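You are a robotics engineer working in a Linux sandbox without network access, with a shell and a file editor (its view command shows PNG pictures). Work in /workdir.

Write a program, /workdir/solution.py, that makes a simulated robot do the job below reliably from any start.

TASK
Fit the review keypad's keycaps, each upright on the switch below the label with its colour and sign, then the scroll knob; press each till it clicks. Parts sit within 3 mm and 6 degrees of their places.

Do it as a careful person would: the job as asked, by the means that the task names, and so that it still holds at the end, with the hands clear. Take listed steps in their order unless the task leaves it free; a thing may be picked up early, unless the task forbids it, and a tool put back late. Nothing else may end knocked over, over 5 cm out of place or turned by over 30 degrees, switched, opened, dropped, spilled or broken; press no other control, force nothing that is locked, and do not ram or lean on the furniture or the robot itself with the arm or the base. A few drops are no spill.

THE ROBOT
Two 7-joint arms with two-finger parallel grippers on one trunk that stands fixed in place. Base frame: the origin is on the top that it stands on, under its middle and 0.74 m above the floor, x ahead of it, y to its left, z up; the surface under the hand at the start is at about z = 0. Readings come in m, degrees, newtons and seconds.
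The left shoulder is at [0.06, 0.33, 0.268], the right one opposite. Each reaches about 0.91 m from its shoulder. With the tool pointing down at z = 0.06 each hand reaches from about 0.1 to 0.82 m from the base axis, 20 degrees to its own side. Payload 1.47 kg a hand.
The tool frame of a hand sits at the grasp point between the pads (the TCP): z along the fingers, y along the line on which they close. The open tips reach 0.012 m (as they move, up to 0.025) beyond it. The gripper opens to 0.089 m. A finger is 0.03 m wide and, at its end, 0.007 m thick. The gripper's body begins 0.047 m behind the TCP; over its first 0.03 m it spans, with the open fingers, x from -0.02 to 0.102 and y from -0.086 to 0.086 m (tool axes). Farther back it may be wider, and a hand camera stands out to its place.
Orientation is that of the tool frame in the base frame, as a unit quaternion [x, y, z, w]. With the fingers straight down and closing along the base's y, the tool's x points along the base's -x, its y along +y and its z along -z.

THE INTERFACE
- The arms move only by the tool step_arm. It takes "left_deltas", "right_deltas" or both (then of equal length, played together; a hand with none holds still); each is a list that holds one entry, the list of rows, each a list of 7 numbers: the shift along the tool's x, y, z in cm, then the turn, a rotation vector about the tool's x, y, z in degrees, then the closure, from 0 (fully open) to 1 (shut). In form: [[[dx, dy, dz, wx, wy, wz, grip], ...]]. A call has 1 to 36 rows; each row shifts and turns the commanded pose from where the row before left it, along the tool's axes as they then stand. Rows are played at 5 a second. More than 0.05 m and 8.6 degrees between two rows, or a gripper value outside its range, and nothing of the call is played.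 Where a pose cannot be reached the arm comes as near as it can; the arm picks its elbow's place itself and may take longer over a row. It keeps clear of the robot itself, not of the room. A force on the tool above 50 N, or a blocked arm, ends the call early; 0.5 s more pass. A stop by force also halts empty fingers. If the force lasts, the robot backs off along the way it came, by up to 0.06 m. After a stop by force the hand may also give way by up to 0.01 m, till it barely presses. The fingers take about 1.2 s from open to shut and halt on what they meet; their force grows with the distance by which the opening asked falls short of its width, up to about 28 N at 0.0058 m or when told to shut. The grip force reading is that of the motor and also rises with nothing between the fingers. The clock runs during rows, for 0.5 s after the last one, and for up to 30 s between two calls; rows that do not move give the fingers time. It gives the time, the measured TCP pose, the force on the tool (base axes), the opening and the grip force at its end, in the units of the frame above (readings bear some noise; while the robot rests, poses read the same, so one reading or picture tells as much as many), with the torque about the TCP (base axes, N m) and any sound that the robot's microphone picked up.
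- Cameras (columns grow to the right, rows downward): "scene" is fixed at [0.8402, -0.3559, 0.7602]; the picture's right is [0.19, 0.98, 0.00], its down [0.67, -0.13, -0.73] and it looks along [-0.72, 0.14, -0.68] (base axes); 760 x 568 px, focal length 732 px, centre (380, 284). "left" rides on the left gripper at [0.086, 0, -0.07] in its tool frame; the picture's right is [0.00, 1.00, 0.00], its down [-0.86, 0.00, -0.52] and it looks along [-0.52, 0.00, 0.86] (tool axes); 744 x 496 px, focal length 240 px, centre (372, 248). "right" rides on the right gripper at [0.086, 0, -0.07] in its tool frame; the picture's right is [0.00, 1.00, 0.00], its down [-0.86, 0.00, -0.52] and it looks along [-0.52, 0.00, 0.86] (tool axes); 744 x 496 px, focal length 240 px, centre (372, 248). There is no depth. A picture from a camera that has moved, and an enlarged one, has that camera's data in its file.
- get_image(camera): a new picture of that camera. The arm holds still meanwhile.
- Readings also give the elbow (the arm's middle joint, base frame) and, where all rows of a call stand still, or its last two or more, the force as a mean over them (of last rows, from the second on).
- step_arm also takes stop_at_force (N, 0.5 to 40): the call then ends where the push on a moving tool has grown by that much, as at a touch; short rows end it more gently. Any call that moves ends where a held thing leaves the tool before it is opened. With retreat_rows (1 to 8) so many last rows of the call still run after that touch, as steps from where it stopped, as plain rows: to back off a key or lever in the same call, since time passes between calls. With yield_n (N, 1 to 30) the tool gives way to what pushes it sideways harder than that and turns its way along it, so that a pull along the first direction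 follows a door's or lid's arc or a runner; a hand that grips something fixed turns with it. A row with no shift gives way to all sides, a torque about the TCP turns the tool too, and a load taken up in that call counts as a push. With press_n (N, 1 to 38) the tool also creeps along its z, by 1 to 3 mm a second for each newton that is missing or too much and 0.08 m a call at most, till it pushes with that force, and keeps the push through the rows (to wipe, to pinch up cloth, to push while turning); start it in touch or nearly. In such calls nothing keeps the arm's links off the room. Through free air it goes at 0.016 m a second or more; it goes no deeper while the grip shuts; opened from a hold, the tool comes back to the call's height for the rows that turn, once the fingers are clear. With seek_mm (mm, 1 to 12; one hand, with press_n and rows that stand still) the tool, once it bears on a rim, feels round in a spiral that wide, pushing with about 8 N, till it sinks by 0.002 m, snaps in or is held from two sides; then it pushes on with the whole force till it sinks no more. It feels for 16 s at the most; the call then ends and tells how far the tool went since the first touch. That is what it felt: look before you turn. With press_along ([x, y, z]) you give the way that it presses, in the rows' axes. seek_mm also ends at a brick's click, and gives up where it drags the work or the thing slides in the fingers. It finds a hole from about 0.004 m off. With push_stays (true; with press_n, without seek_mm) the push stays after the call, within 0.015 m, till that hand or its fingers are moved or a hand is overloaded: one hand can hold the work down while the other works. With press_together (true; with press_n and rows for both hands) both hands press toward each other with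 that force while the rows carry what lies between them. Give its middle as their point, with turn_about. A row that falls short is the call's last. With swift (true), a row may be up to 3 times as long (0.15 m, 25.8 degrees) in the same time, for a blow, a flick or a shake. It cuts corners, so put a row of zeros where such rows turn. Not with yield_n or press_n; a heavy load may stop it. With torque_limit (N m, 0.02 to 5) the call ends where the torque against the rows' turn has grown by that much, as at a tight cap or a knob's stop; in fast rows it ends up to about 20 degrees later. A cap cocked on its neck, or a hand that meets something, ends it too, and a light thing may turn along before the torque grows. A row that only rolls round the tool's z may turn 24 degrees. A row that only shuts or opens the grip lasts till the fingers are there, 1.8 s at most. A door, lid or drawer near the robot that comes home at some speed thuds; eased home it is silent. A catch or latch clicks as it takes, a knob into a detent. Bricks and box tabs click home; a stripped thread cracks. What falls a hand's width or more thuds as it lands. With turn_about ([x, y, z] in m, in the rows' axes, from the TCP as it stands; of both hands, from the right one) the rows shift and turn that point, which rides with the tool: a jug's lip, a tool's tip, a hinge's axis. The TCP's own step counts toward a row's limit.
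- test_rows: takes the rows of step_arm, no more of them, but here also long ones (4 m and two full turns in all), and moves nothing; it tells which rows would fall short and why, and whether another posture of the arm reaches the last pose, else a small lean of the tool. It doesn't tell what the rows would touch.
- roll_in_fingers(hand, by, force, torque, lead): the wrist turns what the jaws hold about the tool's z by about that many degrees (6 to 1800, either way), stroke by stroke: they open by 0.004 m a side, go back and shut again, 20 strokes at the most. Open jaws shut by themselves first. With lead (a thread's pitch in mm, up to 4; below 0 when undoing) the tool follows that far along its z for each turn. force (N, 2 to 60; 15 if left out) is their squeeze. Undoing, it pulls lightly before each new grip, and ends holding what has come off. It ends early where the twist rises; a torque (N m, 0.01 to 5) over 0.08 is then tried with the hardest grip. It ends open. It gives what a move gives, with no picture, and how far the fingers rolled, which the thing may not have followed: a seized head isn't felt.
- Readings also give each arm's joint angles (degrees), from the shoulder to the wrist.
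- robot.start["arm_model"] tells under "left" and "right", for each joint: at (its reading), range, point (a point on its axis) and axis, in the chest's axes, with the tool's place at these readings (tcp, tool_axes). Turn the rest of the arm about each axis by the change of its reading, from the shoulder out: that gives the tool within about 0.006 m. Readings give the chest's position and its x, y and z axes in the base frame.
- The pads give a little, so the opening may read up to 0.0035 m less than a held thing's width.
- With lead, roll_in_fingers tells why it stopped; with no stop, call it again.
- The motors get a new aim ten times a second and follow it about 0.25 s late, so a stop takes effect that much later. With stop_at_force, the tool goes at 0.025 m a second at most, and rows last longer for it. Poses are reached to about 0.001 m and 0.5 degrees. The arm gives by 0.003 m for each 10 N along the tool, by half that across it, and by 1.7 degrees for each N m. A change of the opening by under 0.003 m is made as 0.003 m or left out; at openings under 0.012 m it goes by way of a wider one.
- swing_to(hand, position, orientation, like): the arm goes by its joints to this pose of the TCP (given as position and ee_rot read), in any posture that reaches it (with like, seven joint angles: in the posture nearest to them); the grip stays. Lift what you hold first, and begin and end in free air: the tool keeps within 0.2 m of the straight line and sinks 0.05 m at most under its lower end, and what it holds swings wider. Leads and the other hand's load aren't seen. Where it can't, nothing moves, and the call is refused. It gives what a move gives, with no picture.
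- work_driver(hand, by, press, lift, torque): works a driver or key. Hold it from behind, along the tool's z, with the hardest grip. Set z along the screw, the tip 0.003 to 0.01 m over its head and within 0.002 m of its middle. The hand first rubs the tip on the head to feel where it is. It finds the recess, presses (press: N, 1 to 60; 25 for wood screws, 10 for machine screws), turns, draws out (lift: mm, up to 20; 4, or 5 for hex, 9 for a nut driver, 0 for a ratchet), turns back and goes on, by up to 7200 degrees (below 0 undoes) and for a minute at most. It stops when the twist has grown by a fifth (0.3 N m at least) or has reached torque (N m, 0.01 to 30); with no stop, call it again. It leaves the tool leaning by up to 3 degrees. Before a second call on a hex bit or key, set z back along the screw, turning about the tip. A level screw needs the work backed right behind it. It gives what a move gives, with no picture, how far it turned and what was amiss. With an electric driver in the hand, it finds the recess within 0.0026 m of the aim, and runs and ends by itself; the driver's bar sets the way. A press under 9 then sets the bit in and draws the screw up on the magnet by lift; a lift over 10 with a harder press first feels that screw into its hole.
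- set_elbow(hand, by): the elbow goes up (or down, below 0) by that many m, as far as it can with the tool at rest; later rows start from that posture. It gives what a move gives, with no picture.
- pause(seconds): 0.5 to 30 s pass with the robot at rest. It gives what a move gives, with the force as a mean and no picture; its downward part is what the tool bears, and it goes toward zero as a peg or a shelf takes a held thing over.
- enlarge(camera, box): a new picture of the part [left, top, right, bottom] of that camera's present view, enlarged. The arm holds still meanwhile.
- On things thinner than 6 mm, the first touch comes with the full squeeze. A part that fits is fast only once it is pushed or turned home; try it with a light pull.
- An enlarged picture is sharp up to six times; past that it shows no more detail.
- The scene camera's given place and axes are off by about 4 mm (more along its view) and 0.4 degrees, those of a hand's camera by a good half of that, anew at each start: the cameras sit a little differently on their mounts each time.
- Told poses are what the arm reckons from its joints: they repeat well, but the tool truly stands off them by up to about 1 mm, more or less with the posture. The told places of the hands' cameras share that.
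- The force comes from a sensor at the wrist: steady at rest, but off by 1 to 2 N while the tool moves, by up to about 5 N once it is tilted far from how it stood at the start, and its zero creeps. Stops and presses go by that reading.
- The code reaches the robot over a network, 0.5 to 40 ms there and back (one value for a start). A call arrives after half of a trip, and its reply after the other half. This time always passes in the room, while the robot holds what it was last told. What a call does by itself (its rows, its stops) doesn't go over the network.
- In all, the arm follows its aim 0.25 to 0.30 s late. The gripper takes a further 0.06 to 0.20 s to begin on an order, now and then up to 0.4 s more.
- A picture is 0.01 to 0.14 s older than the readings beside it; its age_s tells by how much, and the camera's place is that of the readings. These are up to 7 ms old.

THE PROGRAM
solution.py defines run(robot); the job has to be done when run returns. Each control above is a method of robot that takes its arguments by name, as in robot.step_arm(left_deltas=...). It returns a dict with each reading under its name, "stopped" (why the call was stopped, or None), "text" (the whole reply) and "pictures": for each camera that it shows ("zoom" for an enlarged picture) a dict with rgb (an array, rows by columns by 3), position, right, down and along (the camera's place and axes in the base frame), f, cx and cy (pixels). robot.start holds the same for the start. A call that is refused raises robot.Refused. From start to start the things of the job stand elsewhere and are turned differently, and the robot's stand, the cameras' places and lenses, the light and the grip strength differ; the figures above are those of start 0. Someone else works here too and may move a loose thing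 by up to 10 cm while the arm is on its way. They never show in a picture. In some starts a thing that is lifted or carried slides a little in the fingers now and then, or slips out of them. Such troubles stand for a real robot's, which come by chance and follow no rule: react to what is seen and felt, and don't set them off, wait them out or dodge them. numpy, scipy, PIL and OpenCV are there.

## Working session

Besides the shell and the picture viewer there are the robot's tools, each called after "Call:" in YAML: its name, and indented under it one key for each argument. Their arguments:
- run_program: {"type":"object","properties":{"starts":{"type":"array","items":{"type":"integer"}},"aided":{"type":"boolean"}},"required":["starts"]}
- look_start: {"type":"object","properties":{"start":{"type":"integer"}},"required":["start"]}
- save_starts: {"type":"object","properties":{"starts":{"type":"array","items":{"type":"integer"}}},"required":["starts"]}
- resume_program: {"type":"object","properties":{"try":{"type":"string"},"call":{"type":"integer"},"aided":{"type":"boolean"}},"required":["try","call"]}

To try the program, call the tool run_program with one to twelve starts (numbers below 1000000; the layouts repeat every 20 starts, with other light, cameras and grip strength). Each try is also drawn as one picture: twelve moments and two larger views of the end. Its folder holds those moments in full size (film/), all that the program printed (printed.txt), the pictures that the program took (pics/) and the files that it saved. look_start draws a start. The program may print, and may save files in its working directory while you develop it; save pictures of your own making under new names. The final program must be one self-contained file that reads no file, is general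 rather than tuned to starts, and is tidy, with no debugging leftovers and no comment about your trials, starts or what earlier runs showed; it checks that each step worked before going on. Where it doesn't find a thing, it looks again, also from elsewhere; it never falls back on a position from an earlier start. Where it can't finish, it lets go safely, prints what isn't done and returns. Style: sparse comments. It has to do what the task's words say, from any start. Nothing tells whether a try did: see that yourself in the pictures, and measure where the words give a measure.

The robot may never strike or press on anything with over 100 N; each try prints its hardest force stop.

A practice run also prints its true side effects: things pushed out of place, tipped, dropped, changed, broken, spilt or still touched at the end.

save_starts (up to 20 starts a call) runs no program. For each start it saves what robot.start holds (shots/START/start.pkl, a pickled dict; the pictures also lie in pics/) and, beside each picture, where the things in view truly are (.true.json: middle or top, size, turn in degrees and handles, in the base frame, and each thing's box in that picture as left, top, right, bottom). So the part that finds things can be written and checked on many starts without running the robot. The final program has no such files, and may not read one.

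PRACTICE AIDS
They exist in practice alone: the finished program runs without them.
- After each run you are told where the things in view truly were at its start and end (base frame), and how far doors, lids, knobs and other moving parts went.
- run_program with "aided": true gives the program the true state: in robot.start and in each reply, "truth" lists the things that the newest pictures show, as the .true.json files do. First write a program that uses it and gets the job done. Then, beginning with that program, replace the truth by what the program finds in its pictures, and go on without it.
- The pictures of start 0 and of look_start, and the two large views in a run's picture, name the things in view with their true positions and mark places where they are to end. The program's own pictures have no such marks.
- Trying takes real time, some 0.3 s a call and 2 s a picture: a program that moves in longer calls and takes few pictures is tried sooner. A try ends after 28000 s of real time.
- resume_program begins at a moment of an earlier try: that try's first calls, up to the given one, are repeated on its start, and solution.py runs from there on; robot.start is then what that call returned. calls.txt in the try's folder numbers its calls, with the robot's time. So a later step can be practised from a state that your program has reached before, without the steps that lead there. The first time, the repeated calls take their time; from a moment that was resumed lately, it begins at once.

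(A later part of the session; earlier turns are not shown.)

```bash
cd /workdir && cat src/60_job.py
```

```text
# ---------------------------------------------------------------- the job

FLAT = [4 * MM] * 3 + [0.005, 0.005, 0.1]       # leeway of a fit to something that stands level
ALL_ROUND = range(0, 360, 5)
OVERVIEWS = [(0.28, -0.15, 180), (0.36, -0.3, 90), (0.36, 0.0, -90), (0.42, -0.15, 180)]


class Job:
    def __init__(self, robot):
        self.robot, self.hand = robot, Hand(robot)
        self.caps = [Keycap(f"{width} mm keycap for the switch at ({x}, {y}) mm", x * MM, y * MM, width * MM)
                     for x, y, width in SWITCHES]
        self.knob = Knob()
        self.parts = self.caps + [self.knob]
        self.keypad = None
        self.holding, self.held = None, None    # the part in the fingers and its pose in the tool frame
        self.vacant = []                        # places on the tray that parts were taken from

    def work(self):
        self.park_left_arm()
        self.find_keypad()
        self.calibrate()
        for cap in self.caps:
            view = self.hand.look(cap.corners(self.keypad @ cap.label, 0))
            cap.read_label(view, self.keypad)
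        self.survey(self.parts)
        for group in (self.caps, [self.knob]):
            while waiting := [part for part in group if not part.home and part.tries < 6]:
                part = min(waiting, key=lambda part: (part.tries, -self.radius(part.pose)))
                try:
                    self.mount(part)
                except Trouble as trouble:
                    print(f"{part.name}: {trouble}")
                    part.tries += 1
                    self.recover(part)

    def radius(self, pose):
        return 0 if pose is None else np.linalg.norm(pose[:2, 3] - self.hand.chain.shoulder[:2])

    def park_left_arm(self):
        start = tool_pose(self.robot.start, "left")
        high = at_height(start, max(start[2, 3], 0.33))
        rows = rows_along([start, high, frame(high[:3, :3], (0.33, 0.33, 0.33))], 0)
        self.hand.note(self.robot.step_arm(left_deltas=[rows]))

    # ------------------------------------------------------------ the keypad

    def fitted_boxes(self, keypad):
        return [part.box(keypad @ part.seat @ shift(z=-1.5 * MM), 1.4 * MM) for part in self.parts if part.on]

    def keypad_edges(self, view, keypad):
        """The labels' outlines and the fitted keycaps' signs, where nothing hides them."""
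        boxes = self.hand.boxes() + self.fitted_boxes(keypad)
        if self.holding:
            boxes.append(self.holding.box(self.hand.pose @ self.held, 2 * MM))
        edges = [cap.label_edges() for cap in self.caps]
        for cap in self.caps:
            if cap.home:
                sign = cap.sign.edges[::len(cap.sign.edges.points) // 20]
                edges.append(Edges(carry(cap.seat, sign.points), sign.tangents, sign.contrast))
        edges = sum(edges[1:], edges[0])
        return edges[view.shows(carry(keypad, edges.points), boxes)]

    def measure_keypad(self, guess, doubt, tilt=0.003):
        """The keypad's pose from a new picture, or None if it isn't about where guessed."""
        points = carry(guess, self.keypad_edges(self.hand.whole_view(), guess).points)
        if len(points) < 30:
            return None
        view = self.hand.look(np.vstack([points + side * (doubt + 2 * MM) for side in np.vstack([np.eye(3), -np.eye(3)])]))
        leeway = [doubt, doubt, min(doubt, 0.4 * tilt), tilt, tilt, 10 * doubt]
        pose = guess
        for reaches in ((max(1.5 * doubt, 2 * MM), 2 * MM), (MM, 0.6 * MM)):
            pose, agree = fit(view, guess, self.keypad_edges(view, pose), leeway, reaches, pose)
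        self.info = (agree.sum(), agree.mean())
        return pose if agree.mean() > 0.6 and agree.sum() > 25 else None

    def find_keypad(self):
        pitch = 2 * MM
        x, y = grid(PAD_SIZE[:2], pitch)
        pattern = np.zeros(x.shape)
        for cap in self.caps:
            column = abs(x - cap.seat[0, 3]) < cap.size[0] / 2
            pattern[column & (abs(y - cap.label[1, 3]) < LABEL_HEIGHT / 2)] = 1
            pattern[column & (abs(y - cap.seat[1, 3]) < CAP_DEPTH / 2)] = cap.on
        plane, size = shift(0.33, -0.1, PAD_SIZE[2]), (0.6, 0.9)
        for x, y, yaw in OVERVIEWS:
            try:
                self.hand.travel(self.hand.vantage(x, y, 0, yaw, 0.42))
            except Trouble:
                continue
            picture = self.hand.look(carry(plane, rectangle(0, 0, 0, *size, 3).points)).flat(plane, size, pitch)
            vivid = 2 * picture.max(2) - picture.min(2)
            for _, pose in distinct(matches(vivid, cv2.GaussianBlur(pattern, (0, 0), 1), pitch, range(0, 360, 3), 0.3),
                                    0.02, 3):
                keypad = self.measure_keypad(plane @ pose, 4 * MM, tilt=0.015)
                if keypad is not None:
                    self.keypad = at_height(levelled(keypad), PAD_SIZE[2])
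                    return
        raise Trouble("the keypad is nowhere to be seen")

    def calibrate(self):
        """Finds how the camera sits on the hand from views of the keypad; ends over the keypad."""
        hand = self.hand
        for _ in range(3):
            sights = []
            for yaw in (180, 100, 260, 140, 220, 0):
                if len(sights) == 3:
                    break
                try:
                    hand.travel(hand.vantage(*carry(self.keypad, (-0.015, 0.015, 0)), yaw, 0.21))
                except Trouble:
                    continue
                seen = self.measure_keypad(self.keypad, 4 * MM, tilt=0.015)
                if seen is None:
                    sights = []
                    break
                sights.append((hand.pose, inverse(hand.pose @ hand.mount) @ seen))

            def residuals(state):
                mount, keypad = hand.told_mount @ twist(state[:6]), self.keypad @ twist(np.r_[state[6:8], 0, 0, 0, state[8]])
                misses = [difference(keypad, tool @ mount @ sight) / ([0.4 * MM] * 3 + [0.002] * 3) for tool, sight in sights]
                return np.concatenate(misses + [state[:6] / ([3 * MM] * 3 + [0.005] * 3)])

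            if sights:
                result = least_squares(residuals, np.zeros(9), x_scale=MM)
                self.info = (result.x, result.fun)
                if abs(result.fun).max() < 5:
                    hand.mount = hand.told_mount @ twist(result.x[:6])
                    self.keypad = hand.pose @ hand.mount @ sights[-1][1]
                    return
            self.find_keypad()
        raise Trouble("the keypad can't be measured")

    # ------------------------------------------------------------ loose parts

    def sightings(self, plane, size):
        """The loose parts on a patch of the desk: (score, pose, part)."""
        view = self.hand.look(carry(plane, rectangle(0, 0, 0, *size, 3).points))
        picture = view.flat(plane, size, MM)
        taken = [self.keypad @ cap.label for cap in self.caps] + [self.keypad @ part.seat for part in self.parts if part.on]
        found = []
        for part in (part for part in self.parts if not part.on):
            for _, rough in distinct(part.search(view, plane, picture, MM, range(0, 360, 15), 0.6), 8 * MM, 8):
                if part.has_colour(view, rough) and all(apart(rough, other) > 9 * MM for other in taken):
                    score, pose = locate(part, view, [rough], 4 * MM, ALL_ROUND, FLAT)
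                    if score > 0.8:
                        found.append((score, pose, part))
        return found

    def survey(self, wanted):
        """Looks the desk over, patch by patch and from several sides, until these parts are found."""
        known = [part.pose for part in wanted if part.pose is not None]
        centre = known[0] if known else shift(0.3, -0.3)
        patches = [shift(centre[0, 3] + 0.15 * i, centre[1, 3] + 0.24 * j, 0.02) for i in range(-3, 4) for j in range(-4, 5)]
        patches = [patch for patch in patches if 0.07 < patch[0, 3] < 0.62 and -0.7 < patch[1, 3] < 0.3]
        for x, y, yaw in OVERVIEWS:
            try:
                self.hand.travel(self.hand.vantage(x, y, 0, yaw, 0.42))
            except Trouble:
                continue
            found = []
            for patch in sorted(patches, key=lambda patch: apart(patch, centre)):
                if not self.hand.whole_view().shows(patch[None, :3, 3], self.hand.boxes())[0]:
                    continue
                found += self.sightings(patch, (0.2, 0.29))
                assigned = self.assign(found)
                if all(part in assigned for part in wanted):
                    break
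            for part, pose in assigned.items():
                part.pose = pose
            wanted = [part for part in wanted if part not in assigned]
            if not wanted:
                return
        for part in wanted:
            part.pose = None

    def assign(self, found):
        """Gives each sighting to the part it is most like; twins go by their last place, else by their turn."""
        common = np.degrees(np.angle(sum(score ** 20 * np.exp(1j * np.radians(yaw_of(pose))) for score, pose, _ in found)))

        def merit(sighting):
            score, pose, part = sighting
            if part.pose is not None:
                return score + 0.03 * (apart(pose, part.pose) < 0.01)
            return score + 0.03 * (abs(wrap(yaw_of(pose) - common)) < 90)

        assigned = {}
        for score, pose, part in sorted(found, key=merit, reverse=True):
            best = max(other[0] for other in found if apart(pose, other[1]) < 0.012)
            if part not in assigned and score > best - 0.025 and all(apart(pose, other) > 0.012 for other in assigned.values()):
                assigned[part] = pose
        return assigned

    # ------------------------------------------------------------ planning

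    def fingers_fit(self, part, tool, opening):
        """Whether the fingers, open that wide, are clear of the other parts and the keypad."""
        boxes = [other.box(self.keypad @ other.seat if other.on else other.pose, 1.5 * MM)
                 for other in self.parts if other is not part and (other.on or other.pose is not None)]
        boxes.append((self.keypad @ shift(z=-PAD_SIZE[2] / 2), PAD_SIZE + 3 * MM))
        tips = [(x, side * (opening / 2 + y), TIP) for side in (-1, 1) for y in (0, FINGER_THICKNESS)
                for x in np.linspace(-0.5, 0.5, 5) * FINGER_WIDTH]
        return not hidden(carry(tool, tips), tool[:3, 3] + UP, boxes).any()

    def span(self, part, grip):
        """The part's width between the fingers."""
        return part.size[1] if part is self.knob else abs(grip[:3, 1]) @ part.size

    def choose(self, part, routes):
        """Of the routes (grip, where the part goes, extra cost), the easiest that the arm can do."""
        chain, ranked = self.hand.chain, []
        for grip, goal, extra in routes:
            if not self.fingers_fit(part, part.pose @ grip, self.span(part, grip) + 8 * MM):
                continue
            (takes, take_strain), (puts, put_strain) = (chain.options(pose @ grip, CARRY_HEIGHT) for pose in (part.pose, goal))
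            if len(takes) and len(puts):
                costs = ((take_strain + 0.5 * chain.effort(self.hand.posture[None], takes)[0])[:, None]
                         + put_strain + 2 * chain.effort(takes, puts))
                i, j = np.unravel_index(costs.argmin(), costs.shape)
                ranked.append((costs.min() + extra, grip, goal, takes[i], puts[j]))
        for _, grip, goal, take, put in sorted(ranked, key=lambda route: route[0]):
            if self.hand.reaches(part.pose @ grip) and self.hand.reaches(goal @ grip):
                return grip, goal, take, put
        return None

    def direct_routes(self, part):
        """Fingers go between the rows, as keycaps in a row stand too close; the camera best faces the labels."""
        seat = self.keypad @ part.seat
        for angle in (0, 180):
            extra = 0.7 * (np.cos(np.radians(angle)) * (part.seat[0, 3] + 0.016) > 0.02)
            grip = turn("z", angle) @ shift(z=GRIP_RISE) @ turn("x", 180)
            if part is not self.knob:
                yield grip, seat, extra
                continue
            for yaw in range(0, 360, 45):
                grip = turn("z", yaw) @ shift(z=GRIP_RISE) @ turn("x", 180)
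                yield grip, seat @ turn("z", angle - yaw), extra

    def staging_routes(self, part):
        """Any grip, to a free place on the tray where the arm has more room."""
        for angle in range(0, 360, 90):
            for lean, offset in ((0, 0), (0, -5), (0, 5), (-12, 0), (12, 0), (-20, -4), (20, 4)):
                grip = (turn("z", angle) @ shift(offset * MM, 0, -8 * MM) @ turn("y", lean)
                        @ shift(z=GRIP_RISE + 8 * MM + abs(lean) * 0.1 * MM) @ turn("x", 180))
                goal = self.free_place(part) @ turn("z", yaw_of(part.pose))
                yield grip, goal, abs(lean) / 10 + abs(offset) / 10

    def free_place(self, part):
        others = [other.pose for other in self.parts if other is not part and not other.on and other.pose is not None]

        def merit(place):
            room = min([apart(place, other) for other in others] + [0.06])
            return room - 0.1 * abs(self.radius(place) - 0.3)

        return max(self.vacant or [shift(*part.pose[:3, 3]) @ shift(z=-part.size[2])], key=merit) @ shift(z=part.size[2])

    # ------------------------------------------------------------ handling

    def mount(self, part):
        if not part.on:
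            if part.pose is None:
                raise Trouble("not found")
            route = self.choose(part, self.direct_routes(part))
            if route is None:
                self.restage(part)
                raise Trouble("moved to where it can be taken the right way")
            grip, goal, take, put = route
            self.take(part, grip, take)
            self.set_on(part, goal @ grip, put)
        self.press_home(part)

    def restage(self, part):
        route = self.choose(part, self.staging_routes(part))
        if route is None:
            raise Trouble("no grip reaches it")
        grip, goal, take, put = route
        self.take(part, grip, take)
        self.lay_down(part, goal, put)

    def take(self, part, grip, posture):
        hand, span = self.hand, self.span(part, grip)
        hand.open_to(span + 10 * MM)
        hand.travel(part.pose @ grip, posture)
        view = hand.look(part.corners(part.pose, 0.012))
        score, pose = locate(part, view, [part.pose], 0.012, ALL_ROUND, FLAT, hand.boxes(body=False))
        if score < 0.8 or not part.has_colour(view, pose):
            raise Trouble("it isn't where it was")
        moved = apart(pose, part.pose) > 6 * MM or abs(wrap(yaw_of(pose) - yaw_of(part.pose))) > 10
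        part.pose = levelled(pose)
        if moved:
            raise Trouble("it has been moved")
        target = part.pose @ grip
        if not (hand.move(shift(z=0.018) @ target) and hand.feel_to(target)):
            raise Trouble("the fingers didn't get round it")
        hand.open_to(0)
        if abs(hand.opening - span) > 3 * MM:
            hand.open_to(max(hand.opening, span) + 8 * MM)
            raise Trouble("the fingers didn't shut on it")
        self.holding, self.held = part, inverse(hand.pose) @ part.pose
        self.held[1, 3] = 0
        self.vacant.append(shift(*part.pose[:3, 3]) @ shift(z=-part.size[2]))
        hand.rise(CARRY_HEIGHT)
        self.check_hold()

    def check_hold(self):
        if self.holding and (self.hand.opening < 12 * MM or self.hand.dropped):
            self.holding = None
            raise Trouble("it slipped out of the fingers")

    def measure_held(self):
        """Updates the held part's pose in the tool frame; it may have slid or turned between the pads."""
        self.check_hold()
        hand, part = self.hand, self.holding
        view = hand.look(part.corners(hand.pose @ self.held, 6 * MM))
        middle = self.held[:3, 3]
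        guesses = [hand.pose @ shift(*middle + slide * MM * UP) @ turn("y", tip) @ shift(*-middle) @ self.held
                   for slide in (0, 2.5, 5, 7.5, -2.5) for tip in (0, -7, 7, -14, 14, -22, 22)]
        boxes = hand.boxes(body=False) + self.fitted_boxes(self.keypad)
        leeway = [3 * MM] * 3 + [0.03, 0.03, 0.02]
        for count in (1, len(guesses)):
            score, pose = locate(part, view, guesses[:count], 8 * MM, (-3, 0, 3), leeway, boxes)
            if score > 0.88:
                break
        if pose is None:
            raise Trouble("it doesn't sit right in the fingers")
        self.held = inverse(hand.pose) @ pose

    def lay_down(self, part, goal, posture=None):
        hand = self.hand
        target = goal @ inverse(self.held)
        hand.travel(target, posture)
        self.check_hold()
        hand.move(shift(z=0.024) @ target)
        hand.feel_to(shift(z=-4 * MM) @ target)
        self.check_hold()
        part.pose = levelled(hand.pose @ self.held)
        self.let_go()
        hand.rise(CARRY_HEIGHT)

    def let_go(self):
        self.hand.open_to(self.hand.opening + 6 * MM)
        self.holding = None

    def seated(self, part):
        """The tool pose that has the held part on its seat."""
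        target = self.keypad @ part.seat @ inverse(self.held)
        if part is self.knob:
            spin = yaw_of(self.hand.pose) - yaw_of(target)
            target = self.keypad @ part.seat @ turn("z", spin) @ inverse(self.held)
        return target

    def set_on(self, part, tool, posture):
        """Puts the held part onto its stem and lets go of it."""
        hand = self.hand
        hand.travel(tool, posture)
        self.measure_held()
        self.follow_keypad(3 * MM)
        if not (hand.move(at_height(self.seated(part), hand.pose[2, 3] - 4 * MM))
                and hand.feel_to(shift(z=part.travel + 5 * MM) @ self.seated(part))):
            raise Trouble("something is in the way over its place")
        hand.clicked = False
        for x, y in ((0, 0), (0, 0), (1, 0), (-1, 0), (0, 1), (0, -1), (2, 0), (-2, 0)):
            self.measure_held()
            self.follow_keypad(0.7 * MM)
            hand.settle_at(shift(z=part.travel + 2 * MM) @ self.seated(part) @ shift(0.8 * x * MM, 0.8 * y * MM))
            hand.press(7, rows=7)
            self.check_hold()
            if hand.pose[2, 3] - self.seated(part)[2, 3] < part.travel - 2.6 * MM:
                break
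            hand.move(shift(z=8 * MM) @ hand.pose, stride=4 * MM)
        else:
            raise Trouble("it doesn't go onto its stem")
        self.follow_keypad(0.7 * MM)
        if apart(hand.pose, self.seated(part)) > 2.2 * MM:
            raise Trouble("it went down beside its stem")
        self.inserted(part)
        self.let_go()
        part.on, part.home = True, hand.clicked

    def inserted(self, part):
        pass

    def follow_keypad(self, doubt):
        keypad = self.measure_keypad(self.keypad, doubt)
        if keypad is None:
            raise Trouble("the keypad isn't where it was")
        self.keypad = keypad

    def press_home(self, part):
        """Presses the part with the shut fingertips till it clicks."""
        hand = self.hand
        top = self.keypad @ part.seat
        above = pointing_down(*top[:3, 3] + (TIP + part.travel + MM) * UP, yaw_of(hand.pose))
        if not part.home:
            hand.move(at_height(hand.pose, above[2, 3]), above, stride=8 * MM)
            hand.open_to(0)
            hand.clicked = False
            for force in (8, 16, 24, 31, 38):
                hand.press(force)
                if hand.clicked:
                    break
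            part.home = hand.clicked
        hand.rise(CARRY_HEIGHT)
        if not part.home:
            raise Trouble("it didn't click")

    def put_back(self):
        part = self.holding
        self.lay_down(part, self.free_place(part) @ turn("z", yaw_of(self.hand.pose @ self.held)))

    def recover(self, part):
        self.hand.rise(CARRY_HEIGHT)
        if self.holding:
            try:
                self.put_back()
            except Trouble as trouble:
                print(f"{part.name}: {trouble}")
        self.find_keypad()
        if not part.on:
            self.survey([part])

    def leave(self):
        hand = self.hand
        if self.holding:
            hand.feel_to(at_height(hand.pose, 0.025))
            self.let_go()
        hand.rise(0.2)
        hand.open_to(FULL_OPENING)


def run(robot):
    job = Job(robot)
    try:
        job.work()
    except (Trouble, robot.Refused) as trouble:
        print(f"Giving up: {trouble}")
    job.leave()
    for part in job.parts:
        if not part.home:
            print(f"Not done: the {part.name} is {'not clicked home' if part.on else 'not fitted'}.")
```

```bash
cd /workdir && cat dev/hooks.py dev/env.py; ls runs shots | head -60; nproc
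```

```text
# ======== development hooks
import pickle, time, traceback
np.set_printoptions(precision=2, suppress=True, linewidth=200)
NAMES='one two three four five remove report reply up down undo done knob'.split()
LOG=[]; T0=time.time(); STATE={}
def _show(p): return 'None' if p is None else '%s yaw %.1f tilt %s'%(p[:3,3]*1000,yaw_of(p),np.degrees(p[2,:2]))
def _d(a,b):
    d=difference(a,b); return np.r_[d[:3]*1000,np.degrees(d[3:])]
def say(*a): print('[%4.0f|%4.0f]'%(time.time()-T0,STATE.get('clock',0)),*a,flush=True)
def wrapm(cls,name,after=None,before=None):
    f=getattr(cls,name)
    def g(self,*a,**k):
        STATE.setdefault('stack',[]).append(name)
        try:
            if before: before(self,*a,**k)
            r=f(self,*a,**k)
        finally: STATE['stack'].pop()
        if after: after(self,r,*a,**k)
        return r
    setattr(cls,name,g)
def _init(j,r,robot):
    STATE['job']=j
    for n,p in zip(NAMES,j.parts): p.name=n
wrapm(Job,'__init__',_init)
def _note(h,r,reply):
    STATE['clock']=reply.get('clock',0)
    if reply['stopped'] or reply.get('heard'): say('   stop/heard:',reply['stopped'],reply.get('heard'),h.pose[:3,3]*1000,'open',h.opening,STATE['stack'])
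wrapm(Hand,'note',_note)
def _look(h,v,pts):
    j=STATE['job']
    LOG.append(dict(stack=list(STATE['stack']),png=cv2.imencode('.png',v.rgb)[1],f=v.f,centre=v.centre,cam=v.pose,tool=h.pose,opening=h.opening,keypad=j.keypad,held=j.held,
        holding=j.holding and j.holding.name,part=STATE.get('part'),poses=[p.pose for p in j.parts],on=[p.on for p in j.parts],home=[p.home for p in j.parts],clock=STATE['clock']))
wrapm(Hand,'look',_look)
wrapm(Job,'measure_keypad',lambda j,r,g,*a,**k: say('   pad #%d'%(len(LOG)-1),None if r is None else _d(g,r),np.array(getattr(j,'info',0))))
wrapm(Job,'find_keypad',lambda j,r: say('keypad',_show(j.keypad)))
wrapm(Job,'calibrate',lambda j,r: say('calib',j.info[0]*1000,'res',abs(j.info[1]).max().round(1),_show(j.keypad)))
wrapm(Job,'sightings',lambda j,r,pl,s: say('  tile #%d'%(len(LOG)-1),pl[:2,3],' '.join('%s:%.2f'%(p.name,s) for s,_,p in r if s>.88)))
wrapm(Job,'survey',lambda j,r,w: [say('  at',p.name,_show(p.pose)) for p in w])
def _mount(j,p): STATE['part']=p.name; say('== mount',p.name,'try',p.tries)
wrapm(Job,'mount',before=_mount)
wrapm(Job,'choose',lambda j,r,p,_: say('  route',r and ('yaw %.0f -> %.0f'%(yaw_of(p.pose@r[0]),yaw_of(r[1]@r[0])),r[2].round(),r[3].round())))
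wrapm(Job,'take',lambda j,r,p,*a: say('  taken',_show(p.pose),np.array(locate.info),'open',j.hand.opening,'J',j.hand.posture.round()))
def _mh0(j): STATE['held']=j.held
wrapm(Job,'measure_held',lambda j,r: say('   held #%d'%(len(LOG)-1),j.held[:3,3]*1000,'d',_d(STATE['held'],j.held),np.array(locate.info)),_mh0)
def _press(h,r,force,**k):
    j=STATE['job'];p=[p for p in j.parts if p.name==STATE['part']][0]
    say('   press',force,_d(j.seated(p),h.pose) if j.holding else carry(inverse(j.keypad@p.seat),carry(h.pose,[0,0,TIP]))*1000,'F',h.force)
wrapm(Hand,'press',_press)
wrapm(Hand,'settle_at',lambda h,r,t: say('   settled',_d(t,h.pose)))
wrapm(Hand,'swing',lambda h,r,t,p: say('   swing',r,p.round(),h.posture.round()))
wrapm(Hand,'glide',lambda h,r,t,p: r or say('   no glide',h.posture.round(),STATE.get('text')))
wrapm(Hand,'test',lambda h,r,p: STATE.update(text=r[:230]))
def _ins(j,r,p):
    try:
        j.measure_held()
        say('  IN',p.name,_d(j.seated(p),j.hand.pose))
    except Trouble as e: say('  IN?',e)
wrapm(Job,'inserted',_ins)
for _n in ('set_on','press_home','lay_down','restage','recover'): wrapm(Job,_n)
_run=run
def run(robot):
    try: _run(robot)
    except Exception: traceback.print_exc(file=__import__('sys').stdout)
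    say('end')
    pickle.dump(LOG,open('views.pkl','wb'))
import pickle,json,time,glob,sys,os
for _f in sorted(glob.glob('/workdir/src/[1-9]*.py')): exec(compile(open(_f).read(),_f,'exec'))
np.set_printoptions(precision=2,suppress=True,linewidth=190)
NAMES='one-star two-star three-star four-star five-star remove report reply up down undo done'.split()
def V(p): return View(p['rgb'],p['f'],np.array([p['cx'],p['cy']]),frame(Rotation.from_matrix(np.c_[p['right'],p['down'],p['along']]).as_matrix(),p['position']))
def truth(s):
    T={}
    for f in glob.glob(f'/workdir/shots/{s%20}/pics/*.true.json'):
        for t in json.load(open(f))['things']:
            if 'tray' not in t['name'] and 'yaw' in t: T[t['name'].split()[0]]=t
    P={k:shift(*t['centre'][:2],0.02 if k=='review' else t['foot_top_z'][1])@turn('z',t['yaw']) for k,t in T.items()}
    return P
def show(p): return '%s yaw %.2f tilt %s'%(p[:3,3]*1000,yaw_of(p),np.degrees(p[2,:2]))
def save(n,im): cv2.imwrite('/workdir/dev/'+n,np.clip(im[...,::-1] if im.ndim==3 else im,0,255).astype(np.uint8))
NM='one two three four five remove report reply up down undo done knob'.split()
def load(run):
    L=pickle.load(open(glob.glob(f'/workdir/runs/{run:03d}_*/views.pkl')[0] if isinstance(run,int) else run,'rb'))
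    for l in L: l['view']=View(cv2.imdecode(l['png'],1),l['f'],l['centre'],l['cam'])
    parts=[Keycap(n,x*MM,y*MM,w*MM) for n,(x,y,w) in zip(NM,SWITCHES)]+[Knob()]
    lab=[l for l in L if l['stack'] in ([],['read_labels'])][:12]
    for c,l in zip(parts,lab): c.read_label(l['view'],l['keypad'])
    return L,dict(zip(NM,parts))
class FakeHand(Hand):
    def __init__(s,l): s.pose,s.opening=l['tool'],l['opening']
def draw(v,pts,ok=None,scale=1):
    im=v.rgb.copy()
    for i,u in enumerate(v.project(pts)): cv2.circle(im,tuple(int(a) for a in (u-.5)*16),20,(0,255,0) if ok is None or ok[i] else (255,0,0),-1,cv2.LINE_AA,4)
    return im
def sheet(ims,n,name='o.png'):
    ims=list(ims)+[0*ims[0]]*(-len(ims)%n)
    save(name,np.vstack([np.hstack(ims[i:i+n]) for i in range(0,len(ims),n)]))
runs:
002_start1
003_start7
004_start7
005_start7
006_start7
007_start13
008_start7
009_start7
010_start7
011_start7
012_start7
013_start7
014_start0
014_start13
014_start2

shots:
0
1
10
11
12
13
14
15
16
17
18
19
2
3
4
5
6
7
8
9
2
```

```bash
cd /workdir && cat runs/014_start0/printed.txt | cut -c1-210 | sed -n 1,140p
```

```text
[  11|   7]    pad #1 [ 1.3   0.79 -2.23 -0.    0.1   1.01] [384.   1.]
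[  11|   7] keypad [198.25 -25.78  20.  ] yaw 169.0 tilt [0. 0.]
[  24|  19]    pad #2 [ 0.65 -0.1  -2.08  0.08  0.14  0.  ] [369.     0.96]
[  29|  22]    pad #3 [ 2.02  2.05 -2.22  0.22  0.04  0.  ] [384.   1.]
[  36|  28]    pad #4 [ 1.87 -1.62 -2.08 -0.1   0.03 -0.01] [378.     0.98]
[  36|  28] calib [ 0.13  0.07 -2.52  2.49  0.78  0.56  2.32  0.11 -0.09] res 0.8 [196.09 -25.51  19.99] yaw 169.0 tilt [0.03 0.04]
[  51|  32]   tile #17 [ 0.3 -0.3] one:0.98 two:0.96 three:0.94 four:0.94 five:0.92 up:0.98 up:0.98 down:0.99 down:0.98 undo:0.98 done:0.97 knob:0.99
[  55|  32]   tile #18 [ 0.45 -0.3 ] remove:0.94 report:0.97 reply:0.91
[  55|  32]   at one [ 252.4  -177.09   20.94] yaw -86.0 tilt [0.78 0.1 ]
[  55|  32]   at two [ 354.08 -268.94   18.44] yaw -99.9 tilt [0.04 0.36]
[  55|  32]   at three [ 300.54 -311.44   18.09] yaw -1.8 tilt [ 0.4  -0.19]
[  55|  32]   at four [ 303.07 -222.79   19.66] yaw -88.0 tilt [0.18 0.37]
[  55|  32]   at five [ 356.97 -180.56   18.64] yaw -97.0 tilt [0.08 0.38]
[  55|  32]   at remove [ 405.62 -309.26   17.16] yaw -89.0 tilt [0.28 0.17]
[  55|  32]   at report [ 408.63 -188.4    19.21] yaw -95.9 tilt [-0.06  0.33]
[  55|  32]   at reply [ 406.53 -248.34   19.26] yaw -92.0 tilt [0.33 0.42]
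[  55|  32]   at up [ 249.7  -265.17   19.51] yaw -91.8 tilt [0.18 0.11]
[  55|  32]   at down [ 304.83 -178.91   19.07] yaw -92.0 tilt [0.27 0.16]
[  55|  32]   at undo [ 353.26 -313.79   16.7 ] yaw 178.1 tilt [-0.12  0.19]
[  55|  32]   at done [ 251.24 -221.13   19.  ] yaw -82.6 tilt [0.35 0.51]
[  55|  32]   at knob [ 248.23 -309.02   20.46] yaw -0.0 tilt [-0.1  -0.08]
[  55|  32] == mount report try 0
[  57|  32]   route ('yaw 84 -> -11', array([ 51.,  -4., -29., 147.,  -3.,  36., -59.]), array([ 65.,  -9.,  -1., 154.,  -0.,  36.,  75.]))
[  74|  48]   taken [ 408.16 -188.09   19.23] yaw -95.9 tilt [0. 0.] [0.97 0.97] open 0.0221 J [ 67.  -4. -46. 147.  -5.  36. -58.]
[  81|  51]    held #20 [ 0.57  0.24 12.12] d [-0.26  0.24  0.35  0.01 -0.16 -0.22] [0.97 1.  ]
[  82|  51]    pad #21 [-0.11 -0.33  0.3   0.   -0.04 -0.  ] [257.     0.99]
[  87|  54]    held #22 [ 0.53  0.24 12.15] d [ 0.04 -0.   -0.03  0.03 -0.05  0.01] [0.98 1.  ]
[  88|  54]    pad #23 [ 0.12 -0.01 -0.27  0.01  0.02  0.  ] [224.   1.]
[  93|  58]    settled [ 0.08  0.74  0.25 -0.16 -0.05  0.37]
[  96|  60]    stop/heard: None snap [212.4 -25.2  51.8] open 0.0221 ['mount', 'set_on', 'press']
[  96|  60]    press 7 [ 0.56  1.16  0.35 -0.04 -0.06  0.49] F [-2.  -4.6 11.9]
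[  97|  60]    pad #24 [ 0.05  0.3   0.27  0.02 -0.02 -0.12] [214.   1.]
[  98|  60]    held #25 [ 0.54  0.25 12.12] d [-0.01  0.01  0.03 -0.03  0.02  0.02] [0.98 1.  ]
[  98|  60]   IN report [-0.3   0.02  0.34  0.01 -0.18  0.39]
[ 102|  63] == mount reply try 0
[ 103|  63]   route ('yaw 88 -> -11', array([ 22.,  -7.,  -9., 151.,  -3.,  35., -73.]), array([ 69., -11.,   2., 156.,   1.,  36.,  82.]))
[ 119|  75]   taken [ 406.64 -248.05   19.64] yaw -91.9 tilt [0. 0.] [0.97 0.97] open 0.0221 J [ 71. -13. -59. 151. -18.  38. -61.]
[ 127|  79]    held #27 [ 0.27  0.17 12.16] d [ 0.11  0.17 -0.51  0.14 -0.63 -0.61] [0.97 1.  ]
[ 128|  79]    pad #28 [ 0.08  0.04 -0.36 -0.02  0.02  0.  ] [364.   1.]
[ 132|  82]    held #29 [ 0.34  0.18 12.09] d [-0.07  0.01  0.08 -0.06  0.06  0.01] [0.98 1.  ]
[ 134|  82]    pad #30 [0.05 0.07 0.07 0.04 0.02 0.01] [343.     0.99]
[ 140|  85]    settled [ 0.47 -0.17 -0.31 -0.13 -0.05 -0.29]
[ 143|  87]    press 7 [ 0.69 -0.82 -4.21  0.1  -0.07 -0.41] F [-0.3 -0.8  8.8]
[ 146|  88]    held #31 [ 0.33  0.18 12.09] d [ 0.   -0.   -0.   -0.04  0.    0.01] [0.98 1.  ]
[ 147|  88]    pad #32 [-0.05  0.04  0.23 -0.02 -0.   -0.03] [345.     0.99]
[ 153|  92]    settled [ 0.69 -0.36 -0.27 -0.   -0.05  0.14]
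[ 156|  94]    press 7 [ 0.61 -0.44 -4.07  0.11 -0.06  0.14] F [0.  0.1 5.9]
[ 159|  95]    held #33 [ 0.33  0.18 12.09] d [ 0.    0.   -0.    0.01 -0.    0.01] [0.98 1.  ]
[ 160|  95]    pad #34 [-0.02 -0.14 -0.22 -0.01  0.    0.02] [348.     0.99]
[ 166|  99]    settled [ 0.55  0.15  0.02  0.09 -0.07  0.15]
[ 170| 101]    press 7 [ 1.68 -0.52 -4.38 -0.09  0.41  0.03] F [-0.7 -0.7  8.6]
[ 173| 102]    held #35 [ 0.32  0.16 12.05] d [ 0.01 -0.02  0.04  0.27 -0.01  0.02] [0.98 1.  ]
[ 174| 102]    pad #36 [-0.09  0.2   0.28  0.02 -0.02 -0.01] [346.     0.99]
[ 180| 106]    settled [-0.05  0.09 -0.46  0.2  -0.09 -0.  ]
[ 183| 108]    press 7 [ 0.08  1.24 -0.45 -0.26 -0.05 -0.  ] F [1.4 1.1 0.5]
[ 184| 108]    pad #37 [ 0.17  0.11  0.07 -0.06 -0.02  0.01] [336.   1.]
[ 185| 108]    held #38 [ 0.93  0.15 11.47] d [-0.59 -0.    0.59 -0.05  0.45  0.02] [0.98 1.  ]
[ 185| 108]   IN reply [-0.44  0.2  -1.18 -0.2   0.36  0.02]
[ 193| 114]    press 8 [-0.32 -0.25  1.01] F [-0.1  0.   6.7]
[ 196| 116]    press 16 [-0.36 -0.31  0.71] F [ 0.6 -2.9 15.6]
[ 199| 118]    stop/heard: None snap [166.6 -16.3  64.1] open 0.0 ['mount', 'press_home', 'press']
[ 199| 118]    press 24 [-0.55  0.03 -0.28] F [ 0.5 -1.2 22.6]
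[ 201| 119] == mount remove try 0
[ 201| 119]   route ('yaw -89 -> 169', array([ -2.,  -9.,   6., 153.,   1.,  35.,  92.]), array([  49.,   -7.,    7.,  151.,    1.,   36., -114.]))
[ 222| 130]   taken [ 405.33 -307.24   19.12] yaw -88.8 tilt [0. 0.] [0.95 0.97] open 0.0221 J [ 27.  -9. -24. 153.  -6.  36.  97.]
[ 247| 139]    held #40 [ 1.58  0.14 11.95] d [ 1.5  -0.14  0.32 -0.15  0.19  0.02] [0.85 0.98]
[ 248| 139]    pad #41 [ 0.1   0.04 -0.29 -0.03  0.02  0.02] [357.     0.99]
[ 254| 142]    held #42 [ 1.53  0.14 12.01] d [-0.06  0.   -0.06 -0.1   0.02 -0.  ] [0.88 1.  ]
[ 255| 142]    pad #43 [-0.07 -0.06  0.02  0.01  0.02 -0.02] [342.     0.99]
[ 256| 144]    settled [ 0.21  0.17  0.26 -0.24 -0.13  0.03]
[ 260| 146]    press 7 [ 0.33 -0.27 -0.73 -0.48 -0.22 -0.09] F [0.4 0.5 4.5]
[ 261| 146]    pad #44 [ 0.11 -0.   -0.11 -0.03  0.01  0.02] [301.     0.96]
[ 262| 146]    held #45 [ 1.64  0.15 11.9 ] d [ 0.11 -0.01  0.11 -0.1  -0.08 -0.  ] [0.89 0.99]
[ 262| 146]   IN remove [ 0.   -0.25 -0.77 -0.45 -0.13  0.  ]
[ 270| 152]    press 8 [-0.21  0.2   1.45] F [0.7 0.2 6.9]
[ 273| 153]    press 16 [-0.35  0.12  1.25] F [-0.8 -1.7 16.2]
[ 276| 155]    stop/heard: None snap [258.8 -34.6  64.2] open 0.0 ['mount', 'press_home', 'press']
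[ 276| 155]    press 24 [-0.67  0.43  0.25] F [ 0.2 -1.5 22.2]
[ 278| 156] == mount five try 0
[ 279| 156]   route ('yaw -97 -> 169', array([-21.,  23.,  59., 126., 151., -45., -26.]), array([  9.,  19.,  74., 136., 152., -42., 115.]))
[ 290| 167]    swing True [-21.  23.  59. 126. 151. -45. -26.] [-23.  24.  61. 127. 149. -45. -25.]
[ 299| 173]   taken [ 357.21 -180.06   20.24] yaw -97.0 tilt [0. 0.] [0.98 0.94] open 0.0221 J [-23.  25.  61. 126. 149. -46. -24.]
[ 306| 176]    held #47 [ 2.63  0.2  12.84] d [ 1.14 -0.2  -0.39 -0.11  0.32 -0.54] [0.94 0.91]
[ 307| 176]    pad #48 [ 0.48  0.12  0.19 -0.05 -0.5   0.26] [84.    0.77]
[ 312| 179]    held #49 [ 2.58  0.21 12.89] d [-0.04 -0.01 -0.05  0.03  0.12 -0.  ] [0.95 0.92]
[ 313| 179]    pad #50 [-0.02 -0.11  0.19  0.06 -0.04 -0.02] [59.    0.86]
[ 318| 182]    settled [-0.57 -0.08  0.19 -0.07 -0.19  0.14]
[ 322| 184]    press 7 [ 0.12  0.3  -0.2  -0.08 -0.3   0.14] F [ 0.  -0.4  6.9]
[ 323| 184]    pad #51 [ 0.19 -0.09 -0.15  0.05  0.04  0.01] [37.    0.69]
[ 324| 184]    held #52 [ 2.46  0.2  13.01] d [-0.12  0.   -0.12 -0.02  0.14  0.03] [0.94 0.96]
[ 324| 184]   IN five [-0.48  0.07 -0.37 -0.06 -0.35  0.21]
[ 332| 191]    press 8 [-0.13  0.27  0.9 ] F [0.1 0.6 6.1]
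[ 335| 193]    press 16 [-0.34  0.03  0.7 ] F [-0.4 -1.2 15.1]
[ 338| 194]    stop/heard: None snap [149.2 -55.7  64.1] open 0.0 ['mount', 'press_home', 'press']
[ 338| 194]    press 24 [-0.5  0.3 -0.5] F [-1.  -1.5 22.2]
[ 339| 195] == mount two try 0
[ 340| 195]   route ('yaw -100 -> 169', array([-46.,  19.,  69., 133., 152., -42., -38.]), array([  2.,  21.,  65., 131., 152., -44.,  97.]))
[ 356| 207]   taken [ 354.48 -268.05   19.78] yaw -100.0 tilt [0. 0.] [0.98 0.93] open 0.0221 J [-33.  15.  52. 132. 162. -41. -48.]
[ 363| 210]    held #54 [ 1.17  0.24 13.11] d [ 1.13 -0.24 -0.28  0.07  0.39 -0.36] [0.88 0.99]
[ 364| 210]    pad #55 [-0.98 -0.2  -0.1  -0.08  0.45 -0.27] [333.     0.96]
[ 369| 212]    held #56 [ 1.03  0.25 13.26] d [-0.14 -0.01 -0.15  0.12  0.04 -0.18] [0.89 0.99]
[ 370| 212]    pad #57 [-0.13  0.28  0.02 -0.02 -0.02  0.01] [282.     0.95]
[ 376| 216]    settled [0.6  0.05 0.25 0.1  0.   0.17]
[ 379| 218]    press 7 [ 0.16  0.34 -0.45  0.1   0.    0.17] F [-0.3 -0.1  5.8]
[ 380| 218]    pad #58 [ 0.41  0.1   0.21  0.01 -0.   -0.01] [255.     0.94]
[ 381| 218]    held #59 [ 0.92  0.24 13.38] d [-0.11 -0.   -0.12  0.12  0.06 -0.09] [0.9  0.99]
[ 381| 218]   IN two [-0.65  0.32 -0.44  0.18 -0.09  0.35]
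[ 392| 225]    press 8 [-0.14 -0.08  1.17] F [-0.4 -0.1  8.6]
[ 396| 226]    press 16 [-0.25 -0.05  0.97] F [-1.5 -1.4 16.4]
[ 402| 228]    stop/heard: None snap [231.3 -71.7  64.2] open 0.0 ['mount', 'press_home', 'press']
[ 402| 228]    press 24 [ 0.14  0.04 -0.03] F [-0.1 -2.4 24. ]
[ 405| 229] == mount undo try 0
[ 406| 229]   route ('yaw -2 -> -11', array([ -61.,   24.,   78.,  136.,  145.,  -44., -137.]), array([ 29.,  30.,  53., 116., 148., -49., -69.]))
[ 437| 244]   taken [ 352.79 -311.64   19.66] yaw 178.0 tilt [0. 0.] [0.96 0.99] open 0.0221 J [ -59.   22.   75.  135.  148.  -44. -139.]
[ 448| 247]    held #61 [ 0.25  0.3  13.25] d [-0.67  0.3  -0.4  -0.28 -0.67 -0.14] [0.98 0.97]
[ 449| 247]    pad #62 [ 0.02 -0.44 -0.2  -0.01  0.05  0.  ] [354.     0.99]
[ 457| 250]    held #63 [ 0.33  0.3  13.17] d [-0.08 -0.    0.08  0.07  0.05 -0.09] [0.99 0.97]
[ 458| 250]    pad #64 [ 0.   -0.17  0.16 -0.04 -0.   -0.02] [306.   1.]
[ 467| 253]    settled [-0.34 -0.1   0.05 -0.09 -0.31 -0.32]
[ 473| 255]    press 7 [ 0.15  0.83 -0.24 -0.3  -0.06 -0.43] F [-0.5 -2.5 10.3]
[ 474| 255]    pad #65 [-0.31  0.27 -0.09  0.01 -0.01 -0.  ] [294.   1.]
[ 475| 255]    held #66 [ 0.36  0.31 13.14] d [-0.03  0.01  0.04  0.02  0.05 -0.02] [0.98 0.96]
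[ 475| 255]   IN undo [-0.73 -0.36 -0.25 -0.27 -0.06 -0.28]
[ 488| 261]    press 8 [0.3  7.58 1.42] F [-0.4 -4.   5.8]
[ 492| 263]    stop/heard: None snap [191.3  13.9  64.4] open 0.0 ['mount', 'press_home', 'press']
[ 492| 263]    press 16 [0.34 8.39 0.12] F [ 0.5 -2.1 14.7]
[ 494| 264]    stop/heard: stopped in row 2 (right hand): the held thing left the tool; the commanded pose is now the measured one None [190.6  12.7  76.4] open 0.0 ['mount', 'press_home']
[ 494| 264] == mount down try 0
[ 495| 264]   route ('yaw -92 -> 169', array([-35.,  23.,  80., 137., 145., -44., -17.]), array([ 21.,  33.,  54., 113., 145., -51., 105.]))
[ 517| 275]   taken [ 305.35 -178.07   19.3 ] yaw -91.7 tilt [0. 0.] [0.99 0.89] open 0.0221 J [-10.  10.  46. 134. 168. -39. -43.]
[ 527| 279]    held #68 [ 1.66  0.08 12.5 ] d [ 1.62 -0.09  0.11 -0.5   0.25 -0.25] [0.95 0.9 ]
[ 529| 279]    pad #69 [ 0.39  0.17 -0.4   0.03  0.04  0.03] [348.     0.99]
[ 534| 282]    held #70 [ 1.58  0.08 12.59] d [-0.09  0.01 -0.09 -0.07  0.18  0.02] [0.95 0.93]
[ 535| 282]    pad #71 [-0.04  0.01  0.12 -0.05  0.01  0.  ] [308.   1.]
[ 541| 286]    settled [ 0.01  0.63 -0.31  0.19  0.15 -0.02]
[ 545| 288]    press 7 [-0.59  0.13 -0.51 -0.04  0.17 -0.02] F [-0.2  0.5  5.4]
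[ 547| 288]    pad #72 [ 0.1   0.16 -0.07 -0.    0.    0.01] [293.   1.]
[ 547| 288]    held #73 [ 1.62  0.08 12.54] d [0.04 0.   0.05 0.03 0.04 0.02] [0.95 0.93]
[ 547| 288]   IN down [-0.8   0.21 -0.61  0.04  0.13 -0.01]
[ 557| 294]    press 8 [0.29 0.38 1.35] F [-0.5 -0.4  7.2]
```

```bash
cd /workdir && cat runs/014_start0/printed.txt | cut -c1-230 | sed -n '141,$p' | grep -v "pad #" | tail -95
```

```text
[ 560| 296]    stop/heard: None snap [247.   10.4  64.3] open 0.0 ['mount', 'press_home', 'press']
[ 560| 296]    press 16 [0.43 0.46 0.35] F [-1.6 -2.2 16.4]
[ 562| 297] == mount four try 0
[ 563| 297]   route ('yaw 92 -> -11', array([-49.,  15.,  83., 140., 155., -40., 141.]), array([  5.,  20.,  72., 135., 152., -42., -71.]))
[ 580| 308]   taken [ 303.35 -222.52   19.59] yaw -88.0 tilt [0. 0.] [0.98 0.94] open 0.0221 J [ -9.   5.  34. 139. 176. -37. 116.]
[ 599| 317]    held #75 [-0.17  0.19 12.96] d [ 0.42  0.18 -0.34  0.09 -0.39 -0.62] [0.94 1.  ]
[ 605| 320]    held #77 [-0.11  0.2  12.9 ] d [-0.06  0.01  0.06  0.01 -0.14 -0.  ] [0.96 0.99]
[ 609| 322]    settled [-0.18 -0.1   0.45 -0.17 -0.03  0.39]
[ 613| 324]    press 7 [ 0.14  0.45 -0.95 -0.17 -0.03  0.39] F [ 0.2 -0.8  2.2]
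[ 615| 324]    held #80 [-0.2   0.19 13.  ] d [ 0.09  0.   -0.1  -0.03  0.06 -0.02] [0.95 1.  ]
[ 615| 324]   IN four [-0.88 -0.38 -0.5  -0.1  -0.02  0.42]
[ 623| 330]    stop/heard: None snap [177.4 -60.2  64.4] open 0.0 ['mount', 'press_home', 'press']
[ 623| 330]    press 8 [-0.62 -0.31  0.01] F [ 0.2 -1.4  7.5]
[ 624| 331] == mount one try 0
[ 625| 331]   route ('yaw -86 -> 169', array([-42.,  30.,  98., 147., 136., -48.,  -3.]), array([ -8.,  31.,  75., 130., 139., -49., 106.]))
[ 639| 342]   taken [ 253.3  -176.98   19.6 ] yaw -85.9 tilt [0. 0.] [0.99 0.94] open 0.0221 J [-45.  16.  94. 144. 154. -40. -24.]
[ 647| 346]    held #82 [ 1.19  0.18 12.84] d [ 0.9  -0.18  0.05 -0.13  0.64 -0.4 ] [0.93 0.98]
[ 653| 348]    held #84 [ 0.99  0.18 13.03] d [-0.2   0.   -0.19 -0.09 -0.1   0.04] [0.93 0.97]
[ 656| 350]    settled [ 0.19 -0.05  0.28  0.38  0.1   0.26]
[ 659| 352]    press 7 [-0.33  0.35 -0.63  0.38  0.1   0.26] F [-0.4 -1.2  6.5]
[ 661| 352]    held #87 [ 2.13  0.19 11.95] d [ 1.13 -0.01  1.1   0.17 -0.91 -0.08] [0.93 0.99]
[ 661| 352]   IN one [ 0.44  0.53 -1.64  0.52  0.94  0.34]
[ 670| 358]    press 8 [ 0.45 -0.15  1.44] F [-0.5 -1.   8.2]
[ 673| 360]    stop/heard: None snap [258.3 -76.8  64.4] open 0.0 ['mount', 'press_home', 'press']
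[ 673| 360]    press 16 [0.62 0.34 0.34] F [-2.1 -3.  16.9]
[ 674| 361] == mount three try 0
[ 675| 361]   route ('yaw 178 -> -11', array([-80.,  26., 101., 148., 141., -44.,  54.]), array([ -2.,  26.,  77., 134., 144., -46., -68.]))
[ 689| 372]   taken [ 300.96 -310.76   19.61] yaw -2.0 tilt [0. 0.] [0.99 0.94] open 0.0221 J [-82.  16.  97. 146. 154. -40.  39.]
[ 699| 378]    held #89 [-0.13  0.11 13.04] d [-0.01  0.11 -0.15 -0.02 -0.6  -0.62] [0.93 0.99]
[ 705| 380]    held #91 [-0.07  0.12 12.97] d [-0.06  0.01  0.07  0.12 -0.07  0.03] [0.96 0.98]
[ 711| 384]    settled [ 0.22 -0.51  0.29 -0.51  0.01 -0.25]
[ 715| 386]    press 7 [ 0.32 -1.38 -4.3  -0.62  0.13 -0.36] F [ 0.2 -0.7  8.6]
[ 718| 387]    held #93 [-0.06  0.12 12.96] d [-0.01  0.    0.01 -0.04 -0.02  0.02] [0.95 0.97]
[ 724| 391]    settled [-0.44  0.07  0.36  0.12  0.07  0.2 ]
[ 728| 393]    press 7 [ 0.11  0.77 -0.84  0.01  0.08  0.31] F [ 1.2 -0.5  1.2]
[ 729| 393]    held #96 [ 0.44  0.13 12.49] d [-0.5   0.01  0.47  0.08  0.65  0.14] [0.95 1.  ]
[ 729| 393]   IN three [-0.4  -0.23 -1.43 -0.06  0.69  0.13]
[ 737| 399]    press 8 [ 0.24 -0.56  1.82] F [ 0.2 -0.3  5.9]
[ 740| 400]    press 16 [ 0.16 -0.68  1.52] F [-0.2 -1.3 16.6]
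[ 742| 402]    stop/heard: None snap [204.4 -65.3  63.9] open 0.0 ['mount', 'press_home', 'press']
[ 742| 402]    press 24 [ 0.09 -0.54 -0.08] F [-0.9 -2.8 24.8]
[ 744| 403] == mount done try 0
[ 745| 403]   route ('yaw -83 -> 169', array([-58.,  35., 108., 154., 133., -49.,  -9.]), array([ 27.,  35.,  63., 118., 140., -52., 123.]))
[ 760| 414]   taken [ 251.95 -220.84   20.2 ] yaw -82.8 tilt [0. 0.] [0.98 0.85] open 0.0221 J [-57.  37. 106. 153. 132. -50.  -9.]
[ 767| 418]    held #98 [ 0.87  0.23 12.92] d [ 0.84 -0.24 -0.52 -0.35 -0.73 -0.09] [0.92 0.83]
[ 773| 421]    held #100 [ 0.84  0.24 12.95] d [-0.03 -0.   -0.02  0.18  0.15 -0.02] [0.93 0.83]
[ 778| 424]    settled [ 0.04 -0.13  0.28  0.07  0.12 -0.07]
[ 781| 426]    press 7 [ 0.11 -0.24 -0.82 -0.03  0.25 -0.18] F [-0.6  0.5  5.5]
[ 783| 426]    held #103 [ 0.8   0.23 12.98] d [-0.03  0.01 -0.04 -0.34 -0.07 -0.02] [0.93 0.73]
[ 783| 426]   IN done [-0.49 -0.1  -0.73 -0.34  0.3  -0.06]
[ 791| 432]    press 8 [-0.63 -0.71  1.57] F [-0.2 -0.1  7.2]
[ 794| 433]    press 16 [-0.67 -1.02  1.17] F [-0.8 -1.8 16.1]
[ 797| 435]    stop/heard: None snap [166.   27.4  64.2] open 0.0 ['mount', 'press_home', 'press']
[ 797| 435]    press 24 [-0.89 -0.7   0.17] F [-0.8 -2.9 24. ]
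[ 799| 436] == mount up try 0
[ 800| 436]   route ('yaw -92 -> 169', array([-75.,  34., 113., 157., 136., -47., -12.]), array([ 19.,  35.,  53., 111., 145., -52., 101.]))
[ 815| 448]   taken [ 250.5  -264.53   19.11] yaw -91.8 tilt [0. 0.] [1.   0.91] open 0.0221 J [-71.  40. 112. 158. 130. -52.  -5.]
[ 822| 452]    held #105 [ 0.87  0.05 12.24] d [ 1.26 -0.05  0.25 -0.14  0.39  0.34] [0.96 0.92]
[ 828| 455]    held #107 [ 0.93  0.06 12.18] d [ 0.06 -0.01  0.06 -0.13 -0.21 -0.02] [0.96 0.91]
[ 832| 458]    settled [ 0.17 -0.21 -0.98 -0.16 -0.27 -0.28]
[ 836| 460]    press 7 [-0.25  0.29 -0.29 -0.16 -0.27 -0.16] F [-0.6 -1.1  7.5]
[ 838| 460]    held #110 [ 0.97  0.06 12.14] d [ 0.04  0.    0.04 -0.08  0.05 -0.04] [0.96 0.92]
[ 838| 460]   IN up [-0.62  0.3  -0.72 -0.22 -0.36 -0.15]
[ 846| 466]    press 8 [-0.09  0.04  1.45] F [-0.1  0.   6.8]
[ 849| 467]    press 16 [-0.1  -0.16  1.15] F [-1.5 -2.4 18. ]
[ 852| 469]    stop/heard: None snap [274.6   5.7  64.1] open 0.0 ['mount', 'press_home', 'press']
[ 852| 469]    press 24 [ 0.38 -0.01  0.15] F [-1.9 -2.3 24.6]
[ 854| 470] == mount knob try 0
[ 856| 470]   route ('yaw -90 -> -11', array([-92.,  32., 118., 158., 139., -46., -30.]), array([ 10.,  31.,  85., 138., 137., -48., -43.]))
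[ 872| 483]   taken [ 249.11 -309.27   21.24] yaw -0.0 tilt [0. 0.] [0.99 0.71] open 0.0241 J [-88.  39. 116. 160. 132. -50. -21.]
[ 879| 486]    held #112 [ 0.3   0.16 13.26] d [-0.15  0.66 -1.91  1.37  0.19 -0.04] [0.78 0.88]
[ 886| 489]    held #114 [ 0.17  0.11 13.33] d [ 0.05  0.13 -0.08 -0.16 -0.17 -0.02] [0.71 0.79]
[ 892| 492]    settled [ 0.34 -0.04  0.15 -0.22 -0.12 -0.16]
[ 895| 494]    press 7 [ 0.96 -0.8  -7.33 -0.11 -0.13  0.  ] F [0.3 0.  6.1]
[ 898| 494]    held #117 [ 0.2   0.19 13.35] d [-0.08 -0.03 -0.02  0.29  0.04 -0.  ] [0.8  0.83]
[ 898| 494]   IN knob [ 0.1  -1.72 -7.38 -0.15 -0.48  0.01]
[ 907| 500]    press 8 [ 0.63 -0.79  7.39] F [0.3 0.4 7.5]
[ 910| 502]    press 16 [ 0.6  -2.39  6.9 ] F [ 1.   1.3 15.7]
[ 913| 504]    press 24 [ 0.34 -4.11  6.03] F [-0.8  2.7 22.3]
[ 916| 505]    press 31 [ 0.19 -5.57  5.28] F [-0.3  2.6 31. ]
[ 919| 507]    stop/heard: stopped in row 5 (right hand): the arm was blocked (forearm on the robot's body); the commanded pose is now the measured one None [114.7 -38.9  71.6] open 0.0 ['mount', 'press_home', 'press']
[ 919| 507]    press 38 [-0.42 -5.82  5.66] F [ 0.2 -0.8 -0.3]
knob: it didn't click
Giving up: the keypad is nowhere to be seen
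Not done: the knob is not clicked home.
[ 966| 533] end
```

```bash
cd /workdir && ls runs/014_start0 runs/014_start0/film | head -40; sed -n 1,5p runs/014_start0/calls.txt | cut -c1-300; awk '$0 ~ /25[0-9]\.|26[0-4]\./' runs/014_start0/calls.txt | cut -c1-200 | head -30
```

```text
runs/014_start0:
calls.txt
film
film.png
pics
printed.txt
solution.py
views.pkl

runs/014_start0/film:
00_0s.png
01_28s.png
02_54s.png
03_79s.png
04_101s.png
05_129s.png
06_176s.png
07_222s.png
08_279s.png
09_352s.png
10_435s.png
11_533s.png
1 3.5 s step_arm
2 3.6 s test_rows
3 6.8 s step_arm
4 6.8 s enlarge
5 7.8 s enlarge
233 251.0 s step_arm
234 252.1 s step_arm
235 253.3 s step_arm
236 255.2 s step_arm
237 255.3 s enlarge
238 255.4 s enlarge
239 256.9 s step_arm
240 258.5 s step_arm
241 259.8 s step_arm
242 261.4 s step_arm
243 263.0 s step_arm
244 263.8 s step_arm
245 264.0 s test_rows
246 264.0 s test_rows
```

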